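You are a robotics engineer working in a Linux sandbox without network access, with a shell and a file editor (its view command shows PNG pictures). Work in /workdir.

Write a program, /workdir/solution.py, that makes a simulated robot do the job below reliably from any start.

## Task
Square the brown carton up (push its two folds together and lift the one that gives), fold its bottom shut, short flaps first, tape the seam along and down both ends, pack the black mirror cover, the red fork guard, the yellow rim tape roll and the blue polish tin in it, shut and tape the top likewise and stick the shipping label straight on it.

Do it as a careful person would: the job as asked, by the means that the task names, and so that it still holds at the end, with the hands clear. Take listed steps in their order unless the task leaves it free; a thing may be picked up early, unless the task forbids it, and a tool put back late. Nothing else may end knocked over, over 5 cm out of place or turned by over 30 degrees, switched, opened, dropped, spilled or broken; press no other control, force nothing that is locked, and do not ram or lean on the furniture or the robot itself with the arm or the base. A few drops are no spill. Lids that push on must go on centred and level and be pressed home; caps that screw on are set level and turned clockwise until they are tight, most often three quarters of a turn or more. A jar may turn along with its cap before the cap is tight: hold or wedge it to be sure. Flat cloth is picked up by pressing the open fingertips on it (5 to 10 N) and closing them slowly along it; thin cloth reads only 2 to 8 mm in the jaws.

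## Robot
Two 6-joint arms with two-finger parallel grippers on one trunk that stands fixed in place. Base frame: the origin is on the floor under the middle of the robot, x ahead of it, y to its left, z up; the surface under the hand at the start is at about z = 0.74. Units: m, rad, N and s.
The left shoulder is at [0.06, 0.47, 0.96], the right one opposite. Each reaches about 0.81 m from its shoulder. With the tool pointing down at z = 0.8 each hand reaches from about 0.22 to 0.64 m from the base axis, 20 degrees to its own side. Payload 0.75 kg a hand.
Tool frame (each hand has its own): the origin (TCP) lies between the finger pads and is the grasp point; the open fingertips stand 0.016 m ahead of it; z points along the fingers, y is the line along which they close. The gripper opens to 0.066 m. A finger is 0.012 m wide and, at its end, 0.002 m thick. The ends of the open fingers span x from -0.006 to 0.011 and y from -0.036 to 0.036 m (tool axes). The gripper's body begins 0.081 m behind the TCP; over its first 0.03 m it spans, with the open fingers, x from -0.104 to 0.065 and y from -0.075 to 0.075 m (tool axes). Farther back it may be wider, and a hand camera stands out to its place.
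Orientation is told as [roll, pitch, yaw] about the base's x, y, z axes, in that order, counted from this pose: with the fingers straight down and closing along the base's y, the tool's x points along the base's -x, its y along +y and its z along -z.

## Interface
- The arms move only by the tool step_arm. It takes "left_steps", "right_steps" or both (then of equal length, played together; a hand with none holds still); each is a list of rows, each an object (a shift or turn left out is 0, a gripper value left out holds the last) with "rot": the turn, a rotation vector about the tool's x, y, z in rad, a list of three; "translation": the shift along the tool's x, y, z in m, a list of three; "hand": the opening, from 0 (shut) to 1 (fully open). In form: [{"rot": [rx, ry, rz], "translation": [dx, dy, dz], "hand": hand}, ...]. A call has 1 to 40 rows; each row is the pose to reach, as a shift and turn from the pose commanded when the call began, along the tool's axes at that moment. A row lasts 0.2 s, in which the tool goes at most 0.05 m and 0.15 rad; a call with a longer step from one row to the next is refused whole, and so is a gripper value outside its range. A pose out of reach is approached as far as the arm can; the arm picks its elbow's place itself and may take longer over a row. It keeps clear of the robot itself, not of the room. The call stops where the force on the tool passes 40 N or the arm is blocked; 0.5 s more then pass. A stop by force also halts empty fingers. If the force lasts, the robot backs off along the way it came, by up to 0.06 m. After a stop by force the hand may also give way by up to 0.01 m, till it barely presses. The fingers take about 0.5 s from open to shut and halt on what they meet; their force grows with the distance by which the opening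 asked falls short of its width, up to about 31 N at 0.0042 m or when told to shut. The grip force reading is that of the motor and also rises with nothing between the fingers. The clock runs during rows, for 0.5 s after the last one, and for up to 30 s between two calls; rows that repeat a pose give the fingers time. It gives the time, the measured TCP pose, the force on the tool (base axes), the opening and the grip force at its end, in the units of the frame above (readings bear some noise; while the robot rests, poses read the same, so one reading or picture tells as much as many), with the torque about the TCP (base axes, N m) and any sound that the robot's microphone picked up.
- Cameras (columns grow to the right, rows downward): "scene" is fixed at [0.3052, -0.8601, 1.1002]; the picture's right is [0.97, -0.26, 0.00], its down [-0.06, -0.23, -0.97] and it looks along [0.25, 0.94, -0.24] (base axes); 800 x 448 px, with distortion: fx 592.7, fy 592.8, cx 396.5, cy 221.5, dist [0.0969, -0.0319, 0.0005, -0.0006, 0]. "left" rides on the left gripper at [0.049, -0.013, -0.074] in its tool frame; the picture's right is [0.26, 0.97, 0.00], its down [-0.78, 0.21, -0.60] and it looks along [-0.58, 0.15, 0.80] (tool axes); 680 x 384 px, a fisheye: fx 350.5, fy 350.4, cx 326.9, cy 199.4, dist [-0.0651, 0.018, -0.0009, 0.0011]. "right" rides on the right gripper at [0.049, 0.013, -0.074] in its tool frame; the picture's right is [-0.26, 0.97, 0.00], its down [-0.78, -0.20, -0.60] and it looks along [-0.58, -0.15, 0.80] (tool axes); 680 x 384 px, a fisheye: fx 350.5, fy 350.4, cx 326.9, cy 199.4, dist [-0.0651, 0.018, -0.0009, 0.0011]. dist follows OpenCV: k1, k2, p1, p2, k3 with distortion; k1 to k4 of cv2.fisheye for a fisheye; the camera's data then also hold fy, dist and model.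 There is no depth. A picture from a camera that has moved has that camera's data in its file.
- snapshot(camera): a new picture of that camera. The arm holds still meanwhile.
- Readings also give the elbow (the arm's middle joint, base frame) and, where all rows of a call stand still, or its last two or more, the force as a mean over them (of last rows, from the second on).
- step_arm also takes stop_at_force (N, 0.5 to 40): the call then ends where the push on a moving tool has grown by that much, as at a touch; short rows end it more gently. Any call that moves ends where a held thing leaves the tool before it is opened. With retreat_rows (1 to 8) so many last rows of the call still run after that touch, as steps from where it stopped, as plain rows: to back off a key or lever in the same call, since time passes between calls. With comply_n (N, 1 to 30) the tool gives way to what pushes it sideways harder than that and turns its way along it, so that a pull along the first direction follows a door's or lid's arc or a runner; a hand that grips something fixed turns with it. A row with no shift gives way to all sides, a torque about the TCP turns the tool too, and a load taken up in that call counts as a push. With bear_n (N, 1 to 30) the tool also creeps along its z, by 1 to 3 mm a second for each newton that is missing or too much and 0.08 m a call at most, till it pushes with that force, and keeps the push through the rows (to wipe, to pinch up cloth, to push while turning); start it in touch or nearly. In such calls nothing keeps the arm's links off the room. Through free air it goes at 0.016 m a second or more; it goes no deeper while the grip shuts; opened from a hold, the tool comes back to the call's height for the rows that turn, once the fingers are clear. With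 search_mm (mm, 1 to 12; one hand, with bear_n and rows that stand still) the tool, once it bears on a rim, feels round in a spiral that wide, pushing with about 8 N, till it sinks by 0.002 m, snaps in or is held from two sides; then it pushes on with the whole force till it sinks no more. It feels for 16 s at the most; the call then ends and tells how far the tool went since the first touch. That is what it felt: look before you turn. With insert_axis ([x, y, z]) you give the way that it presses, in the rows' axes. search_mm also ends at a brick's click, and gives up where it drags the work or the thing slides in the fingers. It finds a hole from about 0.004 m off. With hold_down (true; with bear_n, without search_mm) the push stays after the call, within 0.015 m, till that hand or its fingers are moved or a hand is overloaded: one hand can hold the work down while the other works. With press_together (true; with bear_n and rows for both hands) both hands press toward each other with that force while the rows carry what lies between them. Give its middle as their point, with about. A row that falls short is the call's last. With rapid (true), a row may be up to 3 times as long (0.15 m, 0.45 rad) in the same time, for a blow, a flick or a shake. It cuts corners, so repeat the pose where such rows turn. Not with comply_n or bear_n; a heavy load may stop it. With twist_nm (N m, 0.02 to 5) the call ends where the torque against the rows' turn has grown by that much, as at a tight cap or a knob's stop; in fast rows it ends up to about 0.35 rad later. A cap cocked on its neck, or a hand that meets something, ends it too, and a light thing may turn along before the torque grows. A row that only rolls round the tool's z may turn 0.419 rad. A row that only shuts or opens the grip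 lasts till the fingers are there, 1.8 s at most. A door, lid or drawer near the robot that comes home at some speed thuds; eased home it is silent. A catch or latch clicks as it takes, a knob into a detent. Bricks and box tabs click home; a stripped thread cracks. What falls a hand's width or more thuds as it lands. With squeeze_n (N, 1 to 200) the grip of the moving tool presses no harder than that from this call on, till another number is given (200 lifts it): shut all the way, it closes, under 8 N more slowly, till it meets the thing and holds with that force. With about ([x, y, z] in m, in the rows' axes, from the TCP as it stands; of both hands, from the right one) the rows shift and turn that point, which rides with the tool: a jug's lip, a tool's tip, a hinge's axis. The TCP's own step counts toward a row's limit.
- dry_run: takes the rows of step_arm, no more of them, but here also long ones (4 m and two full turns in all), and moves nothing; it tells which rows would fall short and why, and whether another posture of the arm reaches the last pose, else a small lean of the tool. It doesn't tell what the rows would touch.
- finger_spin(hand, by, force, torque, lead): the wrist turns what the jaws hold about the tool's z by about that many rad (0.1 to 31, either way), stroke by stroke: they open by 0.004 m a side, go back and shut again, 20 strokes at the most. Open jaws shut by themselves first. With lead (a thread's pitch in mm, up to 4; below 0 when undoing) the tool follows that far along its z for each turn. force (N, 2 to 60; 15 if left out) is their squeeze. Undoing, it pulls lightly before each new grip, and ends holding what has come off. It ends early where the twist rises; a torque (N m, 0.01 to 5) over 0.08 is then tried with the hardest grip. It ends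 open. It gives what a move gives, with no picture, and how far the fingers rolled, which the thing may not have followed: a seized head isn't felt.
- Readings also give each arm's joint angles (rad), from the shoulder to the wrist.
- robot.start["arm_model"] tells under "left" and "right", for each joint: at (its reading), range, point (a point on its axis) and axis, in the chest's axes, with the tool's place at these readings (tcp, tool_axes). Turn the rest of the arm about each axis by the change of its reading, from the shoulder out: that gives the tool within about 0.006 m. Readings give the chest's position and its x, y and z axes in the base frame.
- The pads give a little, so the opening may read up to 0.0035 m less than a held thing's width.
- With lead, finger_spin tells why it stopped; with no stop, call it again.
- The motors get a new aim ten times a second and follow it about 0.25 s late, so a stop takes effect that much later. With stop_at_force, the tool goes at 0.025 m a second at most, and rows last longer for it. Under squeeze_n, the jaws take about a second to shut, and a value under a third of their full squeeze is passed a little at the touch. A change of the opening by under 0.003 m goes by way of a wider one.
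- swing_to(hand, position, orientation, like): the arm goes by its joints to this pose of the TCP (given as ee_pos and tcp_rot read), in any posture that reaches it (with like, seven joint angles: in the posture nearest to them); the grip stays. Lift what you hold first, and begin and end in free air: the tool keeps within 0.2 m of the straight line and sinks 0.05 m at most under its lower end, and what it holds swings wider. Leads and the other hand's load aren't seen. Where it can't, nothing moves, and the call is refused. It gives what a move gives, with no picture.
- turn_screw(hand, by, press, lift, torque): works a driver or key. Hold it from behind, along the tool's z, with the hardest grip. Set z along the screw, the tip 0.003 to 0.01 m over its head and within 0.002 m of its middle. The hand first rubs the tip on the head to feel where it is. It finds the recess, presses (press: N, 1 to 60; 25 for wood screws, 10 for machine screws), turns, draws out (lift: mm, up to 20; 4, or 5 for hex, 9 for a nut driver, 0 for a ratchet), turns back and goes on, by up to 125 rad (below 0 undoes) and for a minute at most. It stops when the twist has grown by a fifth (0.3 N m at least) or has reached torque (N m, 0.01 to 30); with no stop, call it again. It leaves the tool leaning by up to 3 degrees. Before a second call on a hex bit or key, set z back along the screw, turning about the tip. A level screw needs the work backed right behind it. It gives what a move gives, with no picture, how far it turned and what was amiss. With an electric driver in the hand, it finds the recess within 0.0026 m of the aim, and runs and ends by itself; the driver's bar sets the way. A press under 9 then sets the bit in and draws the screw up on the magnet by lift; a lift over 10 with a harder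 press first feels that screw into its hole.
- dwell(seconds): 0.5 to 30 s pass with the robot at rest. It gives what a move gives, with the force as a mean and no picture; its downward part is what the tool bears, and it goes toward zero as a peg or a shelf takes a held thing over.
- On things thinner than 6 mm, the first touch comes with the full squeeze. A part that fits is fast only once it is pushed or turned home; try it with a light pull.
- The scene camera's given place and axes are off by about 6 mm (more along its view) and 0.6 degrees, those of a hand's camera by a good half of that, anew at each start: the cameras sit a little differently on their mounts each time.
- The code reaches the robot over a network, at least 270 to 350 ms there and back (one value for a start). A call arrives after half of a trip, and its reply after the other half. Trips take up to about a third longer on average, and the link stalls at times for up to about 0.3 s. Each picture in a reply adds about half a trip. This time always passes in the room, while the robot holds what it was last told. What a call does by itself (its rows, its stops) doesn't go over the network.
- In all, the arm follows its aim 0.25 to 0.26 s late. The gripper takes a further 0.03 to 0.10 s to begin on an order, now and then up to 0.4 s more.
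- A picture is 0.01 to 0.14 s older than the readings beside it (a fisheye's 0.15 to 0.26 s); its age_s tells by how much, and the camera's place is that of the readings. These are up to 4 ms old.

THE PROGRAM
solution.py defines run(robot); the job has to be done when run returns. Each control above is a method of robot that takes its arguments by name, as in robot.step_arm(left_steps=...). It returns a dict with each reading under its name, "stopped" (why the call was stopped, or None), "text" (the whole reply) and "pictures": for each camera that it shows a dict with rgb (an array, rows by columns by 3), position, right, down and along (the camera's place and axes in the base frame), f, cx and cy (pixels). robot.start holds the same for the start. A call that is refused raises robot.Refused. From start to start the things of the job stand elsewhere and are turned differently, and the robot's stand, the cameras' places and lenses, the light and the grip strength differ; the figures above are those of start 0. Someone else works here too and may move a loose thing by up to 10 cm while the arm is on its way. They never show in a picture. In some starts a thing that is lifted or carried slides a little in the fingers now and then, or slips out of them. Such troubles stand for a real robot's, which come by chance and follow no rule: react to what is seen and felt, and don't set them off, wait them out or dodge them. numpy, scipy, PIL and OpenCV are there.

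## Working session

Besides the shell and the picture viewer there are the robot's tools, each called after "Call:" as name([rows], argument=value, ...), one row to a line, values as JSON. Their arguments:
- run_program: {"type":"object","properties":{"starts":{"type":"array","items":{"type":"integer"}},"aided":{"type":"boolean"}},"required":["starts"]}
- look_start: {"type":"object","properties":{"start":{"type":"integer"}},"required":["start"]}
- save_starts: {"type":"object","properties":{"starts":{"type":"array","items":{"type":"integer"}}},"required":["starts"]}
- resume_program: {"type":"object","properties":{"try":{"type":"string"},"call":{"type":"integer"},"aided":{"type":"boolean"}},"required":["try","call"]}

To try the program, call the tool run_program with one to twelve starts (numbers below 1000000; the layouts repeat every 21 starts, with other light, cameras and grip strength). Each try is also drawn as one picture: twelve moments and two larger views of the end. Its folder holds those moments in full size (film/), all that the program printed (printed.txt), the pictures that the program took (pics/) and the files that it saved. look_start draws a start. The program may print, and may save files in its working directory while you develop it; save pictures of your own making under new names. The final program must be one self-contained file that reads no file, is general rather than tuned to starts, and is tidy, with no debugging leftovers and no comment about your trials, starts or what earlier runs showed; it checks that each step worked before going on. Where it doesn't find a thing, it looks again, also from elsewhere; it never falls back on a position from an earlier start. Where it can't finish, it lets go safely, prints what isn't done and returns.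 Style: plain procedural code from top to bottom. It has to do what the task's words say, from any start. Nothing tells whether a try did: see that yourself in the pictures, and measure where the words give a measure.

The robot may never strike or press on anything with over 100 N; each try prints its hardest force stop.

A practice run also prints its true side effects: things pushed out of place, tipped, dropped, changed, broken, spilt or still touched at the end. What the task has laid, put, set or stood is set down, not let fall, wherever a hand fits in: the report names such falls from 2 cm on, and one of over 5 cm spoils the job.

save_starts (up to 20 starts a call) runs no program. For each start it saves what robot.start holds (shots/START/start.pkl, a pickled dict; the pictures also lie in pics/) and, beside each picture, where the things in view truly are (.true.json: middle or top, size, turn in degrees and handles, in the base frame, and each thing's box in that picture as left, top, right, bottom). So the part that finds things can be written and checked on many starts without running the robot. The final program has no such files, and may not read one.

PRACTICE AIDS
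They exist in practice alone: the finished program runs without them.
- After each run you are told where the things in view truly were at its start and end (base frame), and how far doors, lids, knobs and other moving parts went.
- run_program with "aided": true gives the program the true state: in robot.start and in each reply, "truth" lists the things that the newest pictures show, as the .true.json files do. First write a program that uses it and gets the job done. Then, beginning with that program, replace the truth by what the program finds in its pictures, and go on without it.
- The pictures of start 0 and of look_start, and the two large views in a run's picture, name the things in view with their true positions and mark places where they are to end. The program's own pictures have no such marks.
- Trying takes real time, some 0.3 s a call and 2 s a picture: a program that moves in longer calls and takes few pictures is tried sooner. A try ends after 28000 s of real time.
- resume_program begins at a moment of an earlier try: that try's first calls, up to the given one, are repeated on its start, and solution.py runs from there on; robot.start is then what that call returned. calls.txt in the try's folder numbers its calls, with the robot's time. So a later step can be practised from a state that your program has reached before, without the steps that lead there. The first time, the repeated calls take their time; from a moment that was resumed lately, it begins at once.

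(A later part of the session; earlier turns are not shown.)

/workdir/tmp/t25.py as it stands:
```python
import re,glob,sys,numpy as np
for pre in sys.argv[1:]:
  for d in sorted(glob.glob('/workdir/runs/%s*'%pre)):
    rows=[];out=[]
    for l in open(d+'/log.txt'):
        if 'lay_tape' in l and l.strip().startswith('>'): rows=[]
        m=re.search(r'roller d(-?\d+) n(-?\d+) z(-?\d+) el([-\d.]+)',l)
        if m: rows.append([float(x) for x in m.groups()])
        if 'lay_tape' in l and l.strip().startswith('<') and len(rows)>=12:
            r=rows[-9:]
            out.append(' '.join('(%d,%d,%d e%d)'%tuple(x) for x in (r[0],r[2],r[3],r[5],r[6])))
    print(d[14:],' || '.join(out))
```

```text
truly, at the start (base frame, m): brown carton middle [0.448, 0.077, 0.742], turned -79.0 degrees; black mirror cover middle [0.278, 0.262, 0.755], turned -98.0 degrees; brown carton inside top [0.404, 0.068, 0.818], turned -79.0 degrees; red fork guard middle [0.436, 0.275, 0.753], turned 139.0 degrees; yellow rim tape roll middle [0.631, 0.224, 0.75], turned 159.0 degrees; blue polish tin middle [0.566, 0.493, 0.754], turned -73.0 degrees; shipping label middle [0.68, -0.219, 0.815], turned -107.0 degrees; brown carton front bottom flap middle [0.361, 0.059, 0.742], turned to 0.0 degrees (shut 90.0, open 0.0); brown carton left bottom flap middle [0.359, 0.089, 0.748], turned to 0.0 degrees (shut 90.0, open 0.0); brown carton back bottom flap middle [0.391, -0.088, 0.751], turned to 0.0 degrees (shut 90.0, open 0.0); brown carton right bottom flap middle [0.4, -0.117, 0.744], turned to -0.0 degrees (shut 90.0, open 0.0); brown carton left wall middle [0.442, 0.106, 0.748], turned to 2.0 degrees (shut 90.0, open 0.0); brown carton back wall middle [0.478, -0.07, 0.751], turned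 to 178.0 degrees (shut 90.0, open 0.0); brown carton right wall middle [0.484, -0.1, 0.744], turned to 2.0 degrees (shut 90.0, open 0.0); brown carton left top flap middle [0.525, 0.123, 0.748], turned to 0.0 degrees (shut 90.0, open 0.0); brown carton front top flap middle [0.535, 0.094, 0.742], turned to 0.0 degrees (shut 90.0, open 0.0)
truly, at the end (base frame, m): brown carton middle [0.389, 0.035, 0.792], turned -21.0 degrees; shipping label middle [0.35, -0.069, 0.845], turned -112.0 degrees; red tape gun middle [0.419, -0.293, 0.769], turned 6.0 degrees; red tail lens middle [0.283, -0.665, 0.752], turned -90.0 degrees; brown carton back wall middle [0.338, -0.11, 0.792], turned to 91.6 degrees (shut 90.0, open 0.0); brown carton back top flap middle [0.352, -0.074, 0.843], turned to 90.3 degrees (shut 90.0, open 0.0); red lamp lead middle [0.374, -0.708, 0.761]; brown carton right top flap middle [0.428, -0.063, 0.839], turned to 90.0 degrees (shut 90.0, open 0.0); lead board middle [0.467, -0.692, 0.749], turned -90.0 degrees; orange indicator lens middle [0.283, -0.765, 0.754], turned -90.0 degrees
truly, parts that move: brown carton front bottom flap turns from 90 (shut) to 0 (open) degrees: 0 at the start, -67 to 90.3 on the way, 90 at the end; brown carton left bottom flap turns from 90 (shut) to 0 (open) degrees: 0 at the start, 0 to 149.6 on the way, 89.7 at the end; brown carton back bottom flap turns from 90 (shut) to 0 (open) degrees: 0 at the start, -67.4 to 90.3 on the way, 90 at the end; brown carton right bottom flap turns from 90 (shut) to 0 (open) degrees: -0 at the start, -0 to 141.7 on the way, 89.7 at the end; brown carton left wall turns from 90 (shut) to 0 (open) degrees: 2 at the start, 2 to 135 on the way, 88.4 at the end; brown carton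 back wall turns from 90 (shut) to 0 (open) degrees: 178 at the start, 45 to 178 on the way, 91.6 at the end; brown carton right wall turns from 90 (shut) to 0 (open) degrees: 2 at the start, 2 to 135 on the way, 88.4 at the end; brown carton left top flap turns from 90 (shut) to 0 (open) degrees: 0 at the start, 0 to 140.5 on the way, 90 at the end

start 213: the program ran to its end; ended at 1048 s after 423 calls; force stops 0; side effects: none; picture: runs/082_start213/film.png
truly, at the start (base frame, m): brown carton middle [0.38, 0.145, 0.742], turned -90.0 degrees; black mirror cover middle [0.309, 0.455, 0.755], turned -99.0 degrees; brown carton inside top [0.335, 0.145, 0.818], turned -90.0 degrees; red fork guard middle [0.476, 0.427, 0.753], turned 81.0 degrees; yellow rim tape roll middle [0.571, 0.298, 0.75], turned 112.0 degrees; blue polish tin middle [0.444, 0.308, 0.754], turned 96.0 degrees; shipping label middle [0.535, -0.185, 0.815], turned -90.0 degrees; brown carton back bottom flap middle [0.291, -0.005, 0.751], turned to 0.0 degrees (shut 90.0, open 0.0); brown carton back wall middle [0.38, -0.005, 0.751], turned to 178.0 degrees (shut 90.0, open 0.0); brown carton front bottom flap middle [0.291, 0.145, 0.742], turned to 0.0 degrees (shut 90.0, open 0.0); brown carton left bottom flap middle [0.295, 0.175, 0.748], turned to 0.0 degrees (shut 90.0, open 0.0); brown carton left wall middle [0.38, 0.175, 0.748], turned to 2.0 degrees (shut 90.0, open 0.0); brown carton back top flap middle [0.469, -0.005, 0.751], turned to 0.0 degrees (shut 90.0, open 0.0); brown carton front top flap middle [0.469, 0.145, 0.742], turned to 0.0 degrees (shut 90.0, open 0.0); brown carton left top flap middle [0.465, 0.175, 0.748], turned to 0.0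 degrees (shut 90.0, open 0.0); red tape gun middle [0.364, -0.271, 0.769], turned 10.0 degrees
truly, at the end (base frame, m): brown carton middle [0.38, 0.034, 0.792], turned -22.0 degrees; shipping label middle [0.337, -0.067, 0.845], turned -112.0 degrees; red tape gun middle [0.357, -0.273, 0.769], turned 10.0 degrees; red tail lamp middle [0.391, -0.604, 0.76], turned -90.0 degrees; red tail lens middle [0.233, -0.615, 0.752], turned -90.0 degrees; red lamp lead middle [0.324, -0.658, 0.761]; lead board middle [0.417, -0.642, 0.749], turned -90.0 degrees; green lamp lead middle [0.454, -0.658, 0.761]; brown carton back wall middle [0.328, -0.111, 0.792], turned to 91.9 degrees (shut 90.0, open 0.0); green indicator lamp middle [0.521, -0.604, 0.76], turned -90.0 degrees; brown carton back top flap middle [0.342, -0.075, 0.843], turned to 90.2 degrees (shut 90.0, open 0.0); red plug middle [0.391, -0.709, 0.764], turned -90.0 degrees; orange indicator lens middle [0.233, -0.715, 0.754], turned -90.0 degrees; brown carton right top flap middle [0.417, -0.065, 0.839], turned to 90.0 degrees (shut 90.0, open 0.0)
truly, parts that move: brown carton back bottom flap turns from 90 (shut) to 0 (open) degrees: 0 at the start, -67.5 to 90.3 on the way, 90 at the end; brown carton back wall turns from 90 (shut) to 0 (open) degrees: 178 at the start, 45 to 178 on the way, 91.9 at the end; brown carton front bottom flap turns from 90 (shut) to 0 (open) degrees: 0 at the start, -67.7 to 90.3 on the way, 90 at the end; brown carton left bottom flap turns from 90 (shut) to 0 (open) degrees: 0 at the start, 0 to 147.4 on the way, 89.7 at the end; brown carton left wall turns from 90 (shut) to 0 (open) degrees: 2 at the start, 2 to 135 on the way, 88.1 at the end; brown carton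 back top flap turns from 90 (shut) to 0 (open) degrees: 0 at the start, -68 to 90.3 on the way, 90.2 at the end; brown carton front top flap turns from 90 (shut) to 0 (open) degrees: 0 at the start, -67.5 to 90.3 on the way, 90.3 at the end; brown carton left top flap turns from 90 (shut) to 0 (open) degrees: 0 at the start, 0 to 141.6 on the way, 90 at the end

start 214: the program ran to its end; ended at 1089 s after 435 calls; force stops 0; side effects: none; picture: runs/082_start214/film.png
truly, at the start (base frame, m): brown carton middle [0.43, 0.095, 0.742], turned -90.0 degrees; black mirror cover middle [0.505, 0.273, 0.755], turned 5.0 degrees; brown carton inside top [0.385, 0.095, 0.818], turned -90.0 degrees; red fork guard middle [0.355, 0.411, 0.753], turned -27.0 degrees; yellow rim tape roll middle [0.632, 0.066, 0.75], turned 138.0 degrees; blue polish tin middle [0.604, 0.199, 0.754], turned -99.0 degrees; shipping label middle [0.585, -0.235, 0.815], turned -90.0 degrees; brown carton back bottom flap middle [0.341, -0.055, 0.751], turned to 0.0 degrees (shut 90.0, open 0.0); brown carton right bottom flap middle [0.345, -0.085, 0.744], turned to -0.0 degrees (shut 90.0, open 0.0); brown carton back wall middle [0.43, -0.055, 0.751], turned to 178.0 degrees (shut 90.0, open 0.0); brown carton right wall middle [0.43, -0.085, 0.744], turned to 2.0 degrees (shut 90.0, open 0.0); brown carton front bottom flap middle [0.341, 0.095, 0.742], turned to 0.0 degrees (shut 90.0, open 0.0); brown carton back top flap middle [0.519, -0.055, 0.751], turned to 0.0 degrees (shut 90.0, open 0.0); brown carton left bottom flap middle [0.345, 0.125, 0.748], turned to 0.0 degrees (shut 90.0, open 0.0); brown carton right top flap middle [0.515, -0.085,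 0.744], turned to -0.0 degrees (shut 90.0, open 0.0); brown carton left wall middle [0.43, 0.125, 0.748], turned to 2.0 degrees (shut 90.0, open 0.0)
truly, at the end (base frame, m): brown carton middle [0.39, 0.039, 0.792], turned -22.0 degrees; shipping label middle [0.346, -0.059, 0.845], turned -114.0 degrees; red tape gun middle [0.409, -0.32, 0.769], turned 10.0 degrees; red tail lens middle [0.283, -0.665, 0.752], turned -90.0 degrees; red tail lamp middle [0.441, -0.654, 0.76], turned -90.0 degrees; brown carton back wall middle [0.335, -0.104, 0.792], turned to 91.5 degrees (shut 90.0, open 0.0); red lamp lead middle [0.375, -0.708, 0.761]; brown carton back top flap middle [0.35, -0.069, 0.843], turned to 90.3 degrees (shut 90.0, open 0.0); lead board middle [0.467, -0.692, 0.749], turned -90.0 degrees; brown carton right top flap middle [0.426, -0.06, 0.839], turned to 90.0 degrees (shut 90.0, open 0.0); orange indicator lens middle [0.283, -0.765, 0.754], turned -90.0 degrees
truly, parts that move: brown carton back bottom flap turns from 90 (shut) to 0 (open) degrees: 0 at the start, -69 to 90.3 on the way, 90 at the end; brown carton right bottom flap turns from 90 (shut) to 0 (open) degrees: -0 at the start, -0 to 141.9 on the way, 89.7 at the end; brown carton back wall turns from 90 (shut) to 0 (open) degrees: 178 at the start, 45 to 178 on the way, 91.5 at the end; brown carton right wall turns from 90 (shut) to 0 (open) degrees: 2 at the start, 2 to 135 on the way, 88.5 at the end; brown carton front bottom flap turns from 90 (shut) to 0 (open) degrees: 0 at the start, -68.9 to 90.3 on the way, 90 at the end; brown carton back top flap turns from 90 (shut) to 0 (open) degrees: 0 at the start, -69.1 to 90.3 on the way, 90.3 at the end; brown carton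 left bottom flap turns from 90 (shut) to 0 (open) degrees: 0 at the start, 0 to 146.7 on the way, 89.7 at the end; brown carton right top flap turns from 90 (shut) to 0 (open) degrees: -0 at the start, -0 to 147.6 on the way, 90 at the end

start 215: the program ran to its end; ended at 1058 s after 434 calls; force stops 0; side effects: none; picture: runs/082_start215/film.png
truly, at the start (base frame, m): brown carton middle [0.314, 0.093, 0.742], turned -91.0 degrees; black mirror cover middle [0.288, 0.297, 0.755], turned -59.0 degrees; brown carton inside top [0.27, 0.094, 0.818], turned -91.0 degrees; red fork guard middle [0.497, 0.375, 0.753], turned 151.0 degrees; yellow rim tape roll middle [0.523, 0.058, 0.75], turned -84.0 degrees; blue polish tin middle [0.463, 0.49, 0.754], turned 11.0 degrees; shipping label middle [0.56, -0.274, 0.815], turned -100.0 degrees; red tail lamp middle [0.391, -0.654, 0.76], turned -90.0 degrees; lead board middle [0.417, -0.692, 0.749], turned -90.0 degrees; green lamp lead middle [0.454, -0.708, 0.761]; red lamp lead middle [0.324, -0.708, 0.761]; green indicator lamp middle [0.521, -0.654, 0.76], turned -90.0 degrees; red plug middle [0.391, -0.759, 0.764], turned -90.0 degrees; red tail lens middle [0.233, -0.665, 0.752], turned -90.0 degrees; orange indicator lens middle [0.233, -0.765, 0.754], turned -90.0 degrees; red tape gun middle [0.353, -0.297, 0.769], turned 14.0 degrees
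truly, at the end (base frame, m): brown carton middle [0.375, 0.013, 0.792], turned -30.0 degrees; shipping label middle [0.318, -0.08, 0.845], turned -121.0 degrees; red tape gun middle [0.342, -0.3, 0.769], turned 14.0 degrees; red tail lamp middle [0.391, -0.654, 0.76], turned -90.0 degrees; red tail lens middle [0.233, -0.665, 0.752], turned -90.0 degrees; brown carton back top flap middle [0.321, -0.089, 0.843], turned to 90.3 degrees (shut 90.0, open 0.0); brown carton back wall middle [0.302, -0.122, 0.792], turned to 91.5 degrees (shut 90.0, open 0.0); brown carton right top flap middle [0.398, -0.09, 0.839], turned to 90.0 degrees (shut 90.0, open 0.0); red lamp lead middle [0.324, -0.708, 0.761]; lead board middle [0.417, -0.692, 0.749], turned -90.0 degrees; label feeder middle [0.587, -0.278, 0.777], turned -101.0 degrees; brown carton right wall middle [0.431, -0.108, 0.792], turned to 88.5 degrees (shut 90.0, open 0.0); green indicator lamp middle [0.521, -0.654, 0.76], turned -90.0 degrees; green lamp lead middle [0.454, -0.708, 0.761]; red plug middle [0.391, -0.759, 0.764], turned -90.0 degrees; brown carton back bottom flap middle [0.321, -0.089, 0.742], turned to 90.0 degrees (shut 90.0, open 0.0)
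truly, parts that move: brown carton left wall turns from 90 (shut) to 0 (open) degrees: 2 at the start, 2 to 135 on the way, 88.5 at the end; brown carton left top flap turns from 90 (shut) to 0 (open) degrees: 0 at the start, 0 to 139.6 on the way, 90 at the end; brown carton left bottom flap turns from 90 (shut) to 0 (open) degrees: 0 at the start, 0 to 147.5 on the way, 89.7 at the end; brown carton right wall turns from 90 (shut) to 0 (open) degrees: 2 at the start, 2 to 135 on the way, 88.5 at the end; brown carton front top flap turns from 90 (shut) to 0 (open) degrees: 0 at the start, -69 to 90.3 on the way, 90.3 at the end; brown carton front bottom flap turns from 90 (shut) to 0 (open) degrees: 0 at the start, -69 to 90.3 on the way, 90 at the end; brown carton back top flap turns from 90 (shut) to 0 (open) degrees: 0 at the start, -69.2 to 90.3 on the way, 90.3 at the end; brown carton back wall turns from 90 (shut) to 0 (open) degrees: 178 at the start, 45 to 178 on the way, 91.5 at the end

start 216: the program ran to its end; ended at 1094 s after 438 calls; force stops 0; side effects: none; picture: runs/082_start216/film.png
truly, at the start (base frame, m): brown carton middle [0.447, 0.105, 0.742], turned -88.0 degrees; black mirror cover middle [0.383, 0.372, 0.755], turned 114.0 degrees; brown carton inside top [0.402, 0.103, 0.818], turned -88.0 degrees; red fork guard middle [0.524, 0.42, 0.753], turned 157.0 degrees; yellow rim tape roll middle [0.654, 0.414, 0.75], turned 48.0 degrees; blue polish tin middle [0.567, 0.31, 0.754], turned 28.0 degrees; shipping label middle [0.673, -0.23, 0.815], turned -87.0 degrees; brown carton left bottom flap middle [0.361, 0.132, 0.748], turned to 0.0 degrees (shut 90.0, open 0.0); brown carton back bottom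 flap middle [0.363, -0.048, 0.751], turned to 0.0 degrees (shut 90.0, open 0.0); brown carton left wall middle [0.446, 0.135, 0.748], turned to 2.0 degrees (shut 90.0, open 0.0); brown carton front bottom flap middle [0.358, 0.102, 0.742], turned to 0.0 degrees (shut 90.0, open 0.0); brown carton right bottom flap middle [0.368, -0.078, 0.744], turned to -0.0 degrees (shut 90.0, open 0.0); brown carton back wall middle [0.452, -0.045, 0.751], turned to 178.0 degrees (shut 90.0, open 0.0); brown carton left top flap middle [0.531, 0.138, 0.748], turned to 0.0 degrees (shut 90.0, open 0.0); brown carton right wall middle [0.453, -0.075, 0.744], turned to 2.0 degrees (shut 90.0, open 0.0); brown carton front top flap middle [0.536, 0.108, 0.742], turned to 0.0 degrees (shut 90.0, open 0.0)
truly, at the end (base frame, m): brown carton middle [0.395, 0.039, 0.792], turned -23.0 degrees; shipping label middle [0.35, -0.061, 0.845], turned -114.0 degrees; red tape gun middle [0.442, -0.288, 0.769], turned -5.0 degrees; red tail lens middle [0.283, -0.665, 0.752], turned -90.0 degrees; red tail lamp middle [0.441, -0.654, 0.76], turned -90.0 degrees; red lamp lead middle [0.374, -0.708, 0.761]; brown carton back wall middle [0.337, -0.103, 0.792], turned to 91.2 degrees (shut 90.0, open 0.0); brown carton back top flap middle [0.352, -0.068, 0.843], turned to 90.3 degrees (shut 90.0, open 0.0); lead board middle [0.467, -0.692, 0.749], turned -90.0 degrees; brown carton right top flap middle [0.428, -0.06, 0.839], turned to 90.2 degrees (shut 90.0, open 0.0); orange indicator lens middle [0.283, -0.765, 0.754], turned -90.0 degrees; green lamp lead middle [0.504, -0.708, 0.761]
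truly, parts that move: brown carton left bottom flap turns from 90 (shut) to 0 (open) degrees: 0 at the start, 0 to 147 on the way, 89.7 at the end; brown carton back bottom flap turns from 90 (shut) to 0 (open) degrees: 0 at the start, -68.5 to 90.3 on the way, 90 at the end; brown carton left wall turns from 90 (shut) to 0 (open) degrees: 2 at the start, 2 to 135 on the way, 88.8 at the end; brown carton front bottom flap turns from 90 (shut) to 0 (open) degrees: 0 at the start, -69.1 to 90.3 on the way, 90 at the end; brown carton right bottom flap turns from 90 (shut) to 0 (open) degrees: -0 at the start, -0 to 141.5 on the way, 89.7 at the end; brown carton back wall turns from 90 (shut) to 0 (open) degrees: 178 at the start, 45 to 178 on the way, 91.2 at the end; brown carton left top flap turns from 90 (shut) to 0 (open) degrees: 0 at the start, 0 to 140.4 on the way, 90 at the end; brown carton right wall turns from 90 (shut) to 0 (open) degrees: 2 at the start, 2 to 135 on the way, 88.8 at the end

start 217: the program ran to its end; ended at 1021 s after 409 calls; force stops 0; side effects: none; picture: runs/082_start217/film.png
truly, at the start (base frame, m): brown carton middle [0.384, 0.068, 0.742], turned -93.0 degrees; black mirror cover middle [0.372, 0.258, 0.755], turned -28.0 degrees; brown carton inside top [0.34, 0.07, 0.818], turned -93.0 degrees; red fork guard middle [0.601, 0.461, 0.753], turned -139.0 degrees; yellow rim tape roll middle [0.288, 0.433, 0.75], turned 161.0 degrees; blue polish tin middle [0.515, 0.294, 0.754], turned -144.0 degrees; shipping label middle [0.617, -0.238, 0.815], turned -116.0 degrees; brown carton back bottom flap middle [0.287, -0.077, 0.751], turned to 0.0 degrees (shut 90.0, open 0.0); brown carton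 front bottom flap middle [0.296, 0.073, 0.742], turned to 0.0 degrees (shut 90.0, open 0.0); brown carton right bottom flap middle [0.289, -0.107, 0.744], turned to -0.0 degrees (shut 90.0, open 0.0); brown carton back wall middle [0.376, -0.082, 0.751], turned to 178.0 degrees (shut 90.0, open 0.0); brown carton left bottom flap middle [0.301, 0.103, 0.748], turned to 0.0 degrees (shut 90.0, open 0.0); brown carton right wall middle [0.374, -0.112, 0.744], turned to 2.0 degrees (shut 90.0, open 0.0); brown carton left wall middle [0.386, 0.098, 0.748], turned to 2.0 degrees (shut 90.0, open 0.0); brown carton back top flap middle [0.464, -0.087, 0.751], turned to 0.0 degrees (shut 90.0, open 0.0); brown carton right top flap middle [0.459, -0.117, 0.744], turned to -0.0 degrees (shut 90.0, open 0.0)
truly, at the end (base frame, m): brown carton middle [0.393, 0.042, 0.792], turned -21.0 degrees; shipping label middle [0.352, -0.059, 0.845], turned -112.0 degrees; red tape gun middle [0.402, -0.337, 0.769], turned 9.0 degrees; red tail lens middle [0.283, -0.665, 0.752], turned -90.0 degrees; red lamp lead middle [0.374, -0.708, 0.761]; brown carton back wall middle [0.343, -0.103, 0.792], turned to 91.8 degrees (shut 90.0, open 0.0); brown carton back top flap middle [0.357, -0.067, 0.843], turned to 90.3 degrees (shut 90.0, open 0.0); lead board middle [0.467, -0.692, 0.749], turned -90.0 degrees; brown carton right top flap middle [0.432, -0.055, 0.839], turned to 90.0 degrees (shut 90.0, open 0.0); orange indicator lens middle [0.283, -0.765, 0.754], turned -90.0 degrees; green lamp lead middle [0.504, -0.708, 0.761]
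truly, parts that move: brown carton back bottom flap turns from 90 (shut) to 0 (open) degrees: 0 at the start, -68.7 to 90.3 on the way, 90 at the end; brown carton front bottom flap turns from 90 (shut) to 0 (open) degrees: 0 at the start, -68.1 to 90.3 on the way, 90 at the end; brown carton right bottom flap turns from 90 (shut) to 0 (open) degrees: -0 at the start, -0 to 141.6 on the way, 89.7 at the end; brown carton back wall turns from 90 (shut) to 0 (open) degrees: 178 at the start, 45 to 178 on the way, 91.8 at the end; brown carton left bottom flap turns from 90 (shut) to 0 (open) degrees: 0 at the start, 0 to 149.7 on the way, 89.7 at the end; brown carton right wall turns from 90 (shut) to 0 (open) degrees: 2 at the start, 2 to 135 on the way, 88.2 at the end; brown carton left wall turns from 90 (shut) to 0 (open) degrees: 2 at the start, 2 to 135 on the way, 88.2 at the end; brown carton back top flap turns from 90 (shut) to 0 (open) degrees: 0 at the start, -68 to 90.3 on the way, 90.3 at the end

start 218: the program ran to its end; ended at 1091 s after 440 calls; force stops 0; side effects: none; picture: runs/082_start218/film.png
truly, at the start (base frame, m): brown carton middle [0.49, 0.053, 0.742], turned -123.0 degrees; black mirror cover middle [0.343, 0.343, 0.755], turned -13.0 degrees; brown carton inside top [0.453, 0.077, 0.818], turned -123.0 degrees; red fork guard middle [0.377, 0.476, 0.753], turned -70.0 degrees; yellow rim tape roll middle [0.591, 0.287, 0.75], turned -38.0 degrees; blue polish tin middle [0.482, 0.354, 0.754], turned 43.0 degrees; shipping label middle [0.673, -0.221, 0.815], turned -116.0 degrees; brown carton back bottom flap middle [0.334, -0.024, 0.751], turned to 0.0 degrees (shut 90.0, open 0.0); brown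 carton right bottom flap middle [0.321, -0.051, 0.744], turned to -0.0 degrees (shut 90.0, open 0.0); brown carton back wall middle [0.408, -0.072, 0.751], turned to 178.0 degrees (shut 90.0, open 0.0); brown carton right wall middle [0.392, -0.098, 0.744], turned to 2.0 degrees (shut 90.0, open 0.0); brown carton left bottom flap middle [0.435, 0.125, 0.748], turned to 0.0 degrees (shut 90.0, open 0.0); brown carton back top flap middle [0.483, -0.121, 0.751], turned to 0.0 degrees (shut 90.0, open 0.0); brown carton right top flap middle [0.463, -0.144, 0.744], turned to -0.0 degrees (shut 90.0, open 0.0); brown carton front bottom flap middle [0.416, 0.102, 0.742], turned to 0.0 degrees (shut 90.0, open 0.0); brown carton left wall middle [0.507, 0.078, 0.748], turned to 2.0 degrees (shut 90.0, open 0.0)
truly, at the end (base frame, m): brown carton middle [0.384, 0.047, 0.792], turned -22.0 degrees; shipping label middle [0.341, -0.055, 0.845], turned -113.0 degrees; red tape gun middle [0.434, -0.336, 0.769], turned -5.0 degrees; red tail lens middle [0.283, -0.665, 0.752], turned -90.0 degrees; red tail lamp middle [0.441, -0.654, 0.76], turned -90.0 degrees; brown carton back wall middle [0.329, -0.097, 0.792], turned to 91.3 degrees (shut 90.0, open 0.0); brown carton back top flap middle [0.344, -0.061, 0.843], turned to 90.3 degrees (shut 90.0, open 0.0); red lamp lead middle [0.374, -0.708, 0.761]; lead board middle [0.467, -0.692, 0.749], turned -90.0 degrees; brown carton right top flap middle [0.42, -0.051, 0.839], turned to 90.0 degrees (shut 90.0, open 0.0); orange indicator lens middle [0.283, -0.765, 0.754], turned -90.0 degrees
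truly, parts that move: brown carton back bottom flap turns from 90 (shut) to 0 (open) degrees: 0 at the start, -68.4 to 90.3 on the way, 90 at the end; brown carton right bottom flap turns from 90 (shut) to 0 (open) degrees: -0 at the start, -0 to 140.9 on the way, 89.7 at the end; brown carton back wall turns from 90 (shut) to 0 (open) degrees: 178 at the start, 45.3 to 178 on the way, 91.3 at the end; brown carton right wall turns from 90 (shut) to 0 (open) degrees: 2 at the start, 2 to 134.7 on the way, 88.7 at the end; brown carton left bottom flap turns from 90 (shut) to 0 (open) degrees: 0 at the start, 0 to 146.2 on the way, 89.7 at the end; brown carton back top flap turns from 90 (shut) to 0 (open) degrees: 0 at the start, -68.7 to 90.3 on the way, 90.3 at the end; brown carton right top flap turns from 90 (shut) to 0 (open) degrees: -0 at the start, -0 to 146.2 on the way, 90 at the end; brown carton front bottom flap turns from 90 (shut) to 0 (open) degrees: 0 at the start, -69.3 to 90.3 on the way, 90 at the end

start 219: the program ran to its end; ended at 1039 s after 425 calls; force stops 0; side effects: none; picture: runs/082_start219/film.png
truly, at the start (base frame, m): brown carton middle [0.483, 0.118, 0.742], turned -102.0 degrees; black mirror cover middle [0.297, 0.239, 0.755], turned 155.0 degrees; brown carton inside top [0.44, 0.127, 0.818], turned -102.0 degrees; red fork guard middle [0.407, 0.431, 0.753], turned -61.0 degrees; yellow rim tape roll middle [0.465, 0.293, 0.75], turned 30.0 degrees; blue polish tin middle [0.556, 0.282, 0.754], turned 104.0 degrees; shipping label middle [0.621, -0.235, 0.815], turned -85.0 degrees; brown carton back bottom flap middle [0.366, -0.01, 0.751], turned to 0.0 degrees (shut 90.0, open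 0.0); brown carton right bottom flap middle [0.363, -0.041, 0.744], turned to -0.0 degrees (shut 90.0, open 0.0); brown carton back wall middle [0.453, -0.029, 0.751], turned to 178.0 degrees (shut 90.0, open 0.0); brown carton right wall middle [0.446, -0.058, 0.744], turned to 2.0 degrees (shut 90.0, open 0.0); brown carton front bottom flap middle [0.396, 0.136, 0.742], turned to 0.0 degrees (shut 90.0, open 0.0); brown carton left bottom flap middle [0.406, 0.165, 0.748], turned to 0.0 degrees (shut 90.0, open 0.0); brown carton back top flap middle [0.54, -0.047, 0.751], turned to 0.0 degrees (shut 90.0, open 0.0); brown carton left wall middle [0.489, 0.148, 0.748], turned to 2.0 degrees (shut 90.0, open 0.0); brown carton right top flap middle [0.53, -0.075, 0.744], turned to -0.0 degrees (shut 90.0, open 0.0)
truly, at the end (base frame, m): brown carton middle [0.382, 0.041, 0.792], turned -22.0 degrees; shipping label middle [0.338, -0.063, 0.845], turned -112.0 degrees; red tape gun middle [0.375, -0.319, 0.769], turned 12.0 degrees; red tail lamp middle [0.391, -0.654, 0.76], turned -90.0 degrees; red tail lens middle [0.233, -0.665, 0.752], turned -90.0 degrees; red lamp lead middle [0.324, -0.708, 0.761]; brown carton back wall middle [0.329, -0.103, 0.792], turned to 91.5 degrees (shut 90.0, open 0.0); brown carton back top flap middle [0.343, -0.068, 0.843], turned to 90.3 degrees (shut 90.0, open 0.0); lead board middle [0.417, -0.692, 0.749], turned -90.0 degrees; green lamp lead middle [0.454, -0.708, 0.761]; brown carton right top flap middle [0.419, -0.057, 0.838], turned to 91.1 degrees (shut 90.0, open 0.0); red plug middle [0.391, -0.759, 0.764], turned -90.0 degrees; orange indicator lens middle [0.233, -0.765, 0.754], turned -90.0 degrees
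truly, parts that move: brown carton back bottom flap turns from 90 (shut) to 0 (open) degrees: 0 at the start, -68.6 to 90.3 on the way, 90 at the end; brown carton right bottom flap turns from 90 (shut) to 0 (open) degrees: -0 at the start, -0 to 141.7 on the way, 89.7 at the end; brown carton back wall turns from 90 (shut) to 0 (open) degrees: 178 at the start, 45 to 178 on the way, 91.5 at the end; brown carton right wall turns from 90 (shut) to 0 (open) degrees: 2 at the start, 2 to 135 on the way, 88.5 at the end; brown carton front bottom flap turns from 90 (shut) to 0 (open) degrees: 0 at the start, -68.6 to 90.3 on the way, 90 at the end; brown carton left bottom flap turns from 90 (shut) to 0 (open) degrees: 0 at the start, 0 to 149.5 on the way, 89.7 at the end; brown carton back top flap turns from 90 (shut) to 0 (open) degrees: 0 at the start, -68.2 to 90.4 on the way, 90.3 at the end; brown carton left wall turns from 90 (shut) to 0 (open) degrees: 2 at the start, 2 to 135 on the way, 88.5 at the end

start 220: the program ran to its end; ended at 1108 s after 465 calls; force stops 0; side effects: none; picture: runs/082_start220/film.png
truly, at the start (base frame, m): brown carton middle [0.28, 0.09, 0.742], turned -92.0 degrees; black mirror cover middle [0.605, 0.302, 0.755], turned 92.0 degrees; brown carton inside top [0.236, 0.091, 0.818], turned -92.0 degrees; red fork guard middle [0.392, 0.352, 0.753], turned 111.0 degrees; yellow rim tape roll middle [0.509, 0.228, 0.75], turned 40.0 degrees; blue polish tin middle [0.557, 0.44, 0.754], turned -116.0 degrees; shipping label middle [0.561, -0.272, 0.815], turned -87.0 degrees; brown carton back top flap middle [0.364, -0.063, 0.751], turned to 0.0 degrees (shut 90.0, open 0.0); brown carton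 back wall middle [0.276, -0.06, 0.751], turned to 178.0 degrees (shut 90.0, open 0.0); brown carton front top flap middle [0.369, 0.087, 0.742], turned to 0.0 degrees (shut 90.0, open 0.0); brown carton left top flap middle [0.366, 0.118, 0.748], turned to 0.0 degrees (shut 90.0, open 0.0); brown carton back bottom flap middle [0.187, -0.057, 0.751], turned to 0.0 degrees (shut 90.0, open 0.0); brown carton left wall middle [0.281, 0.12, 0.748], turned to 2.0 degrees (shut 90.0, open 0.0); brown carton front bottom flap middle [0.191, 0.093, 0.742], turned to 0.0 degrees (shut 90.0, open 0.0); brown carton left bottom flap middle [0.196, 0.123, 0.748], turned to 0.0 degrees (shut 90.0, open 0.0); red tape gun middle [0.356, -0.287, 0.769], turned 7.0 degrees
truly, at the end (base frame, m): brown carton middle [0.379, 0.039, 0.792], turned -21.0 degrees; shipping label middle [0.337, -0.063, 0.845], turned -110.0 degrees; red tape gun middle [0.347, -0.287, 0.769], turned 7.0 degrees; red tail lamp middle [0.391, -0.654, 0.76], turned -90.0 degrees; red tail lens middle [0.233, -0.665, 0.752], turned -90.0 degrees; red lamp lead middle [0.325, -0.708, 0.761]; brown carton back wall middle [0.329, -0.106, 0.792], turned to 91.7 degrees (shut 90.0, open 0.0); brown carton back top flap middle [0.343, -0.07, 0.843], turned to 90.2 degrees (shut 90.0, open 0.0); lead board middle [0.417, -0.692, 0.749], turned -90.0 degrees; label feeder middle [0.589, -0.27, 0.777], turned -88.0 degrees; green indicator lamp middle [0.521, -0.654, 0.76], turned -90.0 degrees; green lamp lead middle [0.454, -0.708, 0.761]; brown carton right top flap middle [0.418, -0.059, 0.839], turned to 90.4 degrees (shut 90.0, open 0.0); red plug middle [0.391, -0.759, 0.764], turned -90.0 degrees; orange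 indicator lens middle [0.233, -0.765, 0.754], turned -90.0 degrees
truly, parts that move: brown carton back top flap turns from 90 (shut) to 0 (open) degrees: 0 at the start, -69 to 90.3 on the way, 90.2 at the end; brown carton back wall turns from 90 (shut) to 0 (open) degrees: 178 at the start, 45.9 to 178 on the way, 91.7 at the end; brown carton front top flap turns from 90 (shut) to 0 (open) degrees: 0 at the start, -69.4 to 90.4 on the way, 90.3 at the end; brown carton left top flap turns from 90 (shut) to 0 (open) degrees: 0 at the start, 0 to 141.3 on the way, 89.9 at the end; brown carton back bottom flap turns from 90 (shut) to 0 (open) degrees: 0 at the start, -68.3 to 90.3 on the way, 90 at the end; brown carton left wall turns from 90 (shut) to 0 (open) degrees: 2 at the start, 2 to 134.1 on the way, 88.3 at the end; brown carton front bottom flap turns from 90 (shut) to 0 (open) degrees: 0 at the start, -69.4 to 90.3 on the way, 90 at the end; brown carton left bottom flap turns from 90 (shut) to 0 (open) degrees: 0 at the start, 0 to 149.8 on the way, 89.7 at the end
```

```bash
cd /workdir; ./sm 082 170 8; python3 tmp/t25.py 082 | cut -c1-230
```

```text
== /workdir/runs/082_start209 471 calls
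== /workdir/runs/082_start210 489 calls
   !! #262 ['stopped in row 6 (left hand): the held thing left the tool; the commanded pose is now the measured one']
      ~ #262 False L e[0 0 0] F[0 0 0]
    < #267 lies_inside = False 
== /workdir/runs/082_start211 429 calls
== /workdir/runs/082_start212 430 calls
== /workdir/runs/082_start213 423 calls
== /workdir/runs/082_start214 435 calls
   !! #246 ['stopped in row 6 (left hand): the held thing left the tool; the commanded pose is now the measured one']
      ~ #246 False L e[0 0 0] F[-3  1  1]
    < #251 lies_inside = False 
== /workdir/runs/082_start215 434 calls
== /workdir/runs/082_start216 438 calls
== /workdir/runs/082_start217 408 calls
   !! #71 refused swing_to it found no way there; nothing moved [ 0.63 -0.17  0.    1.57  0.29  1.7  -0.45]
== /workdir/runs/082_start218 440 calls
    < #259 still_there = False 
== /workdir/runs/082_start219 425 calls
== /workdir/runs/082_start220 465 calls
    < #295 still_there = False 
082_start209 (-29,0,-43 e42) (75,-1,12 e42) (212,-1,14 e42) (233,6,-48 e42) (238,5,-51 e42) || (-35,1,-43 e41) (73,-2,13 e42) (207,0,14 e42) (225,2,-46 e42) (230,0,-50 e43)
082_start210 (-31,0,-41 e42) (76,-4,12 e42) (211,-1,13 e43) (233,-3,-45 e45) (237,-2,-49 e44) || (-37,1,-41 e42) (71,-4,13 e43) (207,3,14 e42) (227,2,-44 e44) (230,0,-47 e44)
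082_start211 (-27,1,-45 e41) (72,-2,12 e41) (213,-1,13 e42) (232,-8,-43 e47) (235,-12,-48 e47) || (-32,-2,-42 e42) (73,-2,13 e42) (211,1,12 e42) (227,6,-39 e42) (230,4,-44 e43)
082_start212 (-29,-2,-42 e41) (80,-4,13 e42) (212,1,12 e42) (233,4,-51 e43) (238,5,-53 e42) || (-32,0,-42 e41) (71,-1,12 e42) (207,-1,13 e42) (228,2,-51 e43) (231,4,-53 e42)
082_start213 (-27,0,-43 e42) (77,0,13 e41) (210,-1,13 e43) (234,4,-48 e43) (238,3,-51 e43) || (-32,3,-42 e42) (70,0,12 e42) (206,-2,14 e43) (227,1,-48 e43) (229,-1,-50 e43)
082_start214 (-29,-1,-44 e42) (75,0,12 e41) (212,0,13 e42) (232,3,-44 e43) (237,4,-47 e43) || (-33,0,-44 e42) (72,-1,12 e42) (210,0,13 e42) (227,2,-42 e43) (231,1,-46 e43)
082_start215 (-25,0,-43 e42) (77,-5,12 e42) (213,0,14 e41) (233,3,-41 e42) (237,4,-46 e42) || (-32,3,-44 e42) (74,0,13 e41) (209,1,12 e42) (226,1,-41 e43) (230,-1,-47 e44)
082_start216 (-27,-4,-42 e42) (77,-1,12 e41) (212,2,13 e43) (231,4,-44 e43) (236,3,-50 e43) || (-33,-1,-42 e41) (73,-3,13 e42) (211,4,13 e42) (227,2,-44 e44) (230,-1,-50 e44)
082_start217 (-31,0,-41 e41) (78,-3,13 e42) (213,4,12 e43) (233,9,-42 e43) (237,7,-48 e43) || (-36,-2,-41 e42) (71,0,12 e42) (208,4,12 e42) (225,4,-42 e43) (229,4,-46 e43)
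082_start218 (-28,0,-44 e42) (76,-2,12 e42) (212,1,14 e41) (232,5,-42 e41) (237,5,-49 e41) || (-34,3,-45 e41) (71,-1,12 e41) (208,-2,13 e41) (229,4,-44 e42) (232,2,-49 e42)
082_start219 (-32,1,-43 e41) (75,-6,12 e42) (211,-2,13 e42) (232,-15,-50 e48) (236,-17,-54 e48) || (-33,-2,-42 e42) (73,-4,13 e42) (211,0,12 e43) (228,1,-44 e44) (232,1,-50 e44)
082_start220 (-30,-2,-44 e42) (76,-1,12 e42) (216,0,13 e42) (232,0,-43 e44) (236,0,-47 e44) || (-37,1,-44 e42) (74,0,13 e42) (219,2,9 e41) (226,4,-43 e43) (229,3,-46 e43)
```

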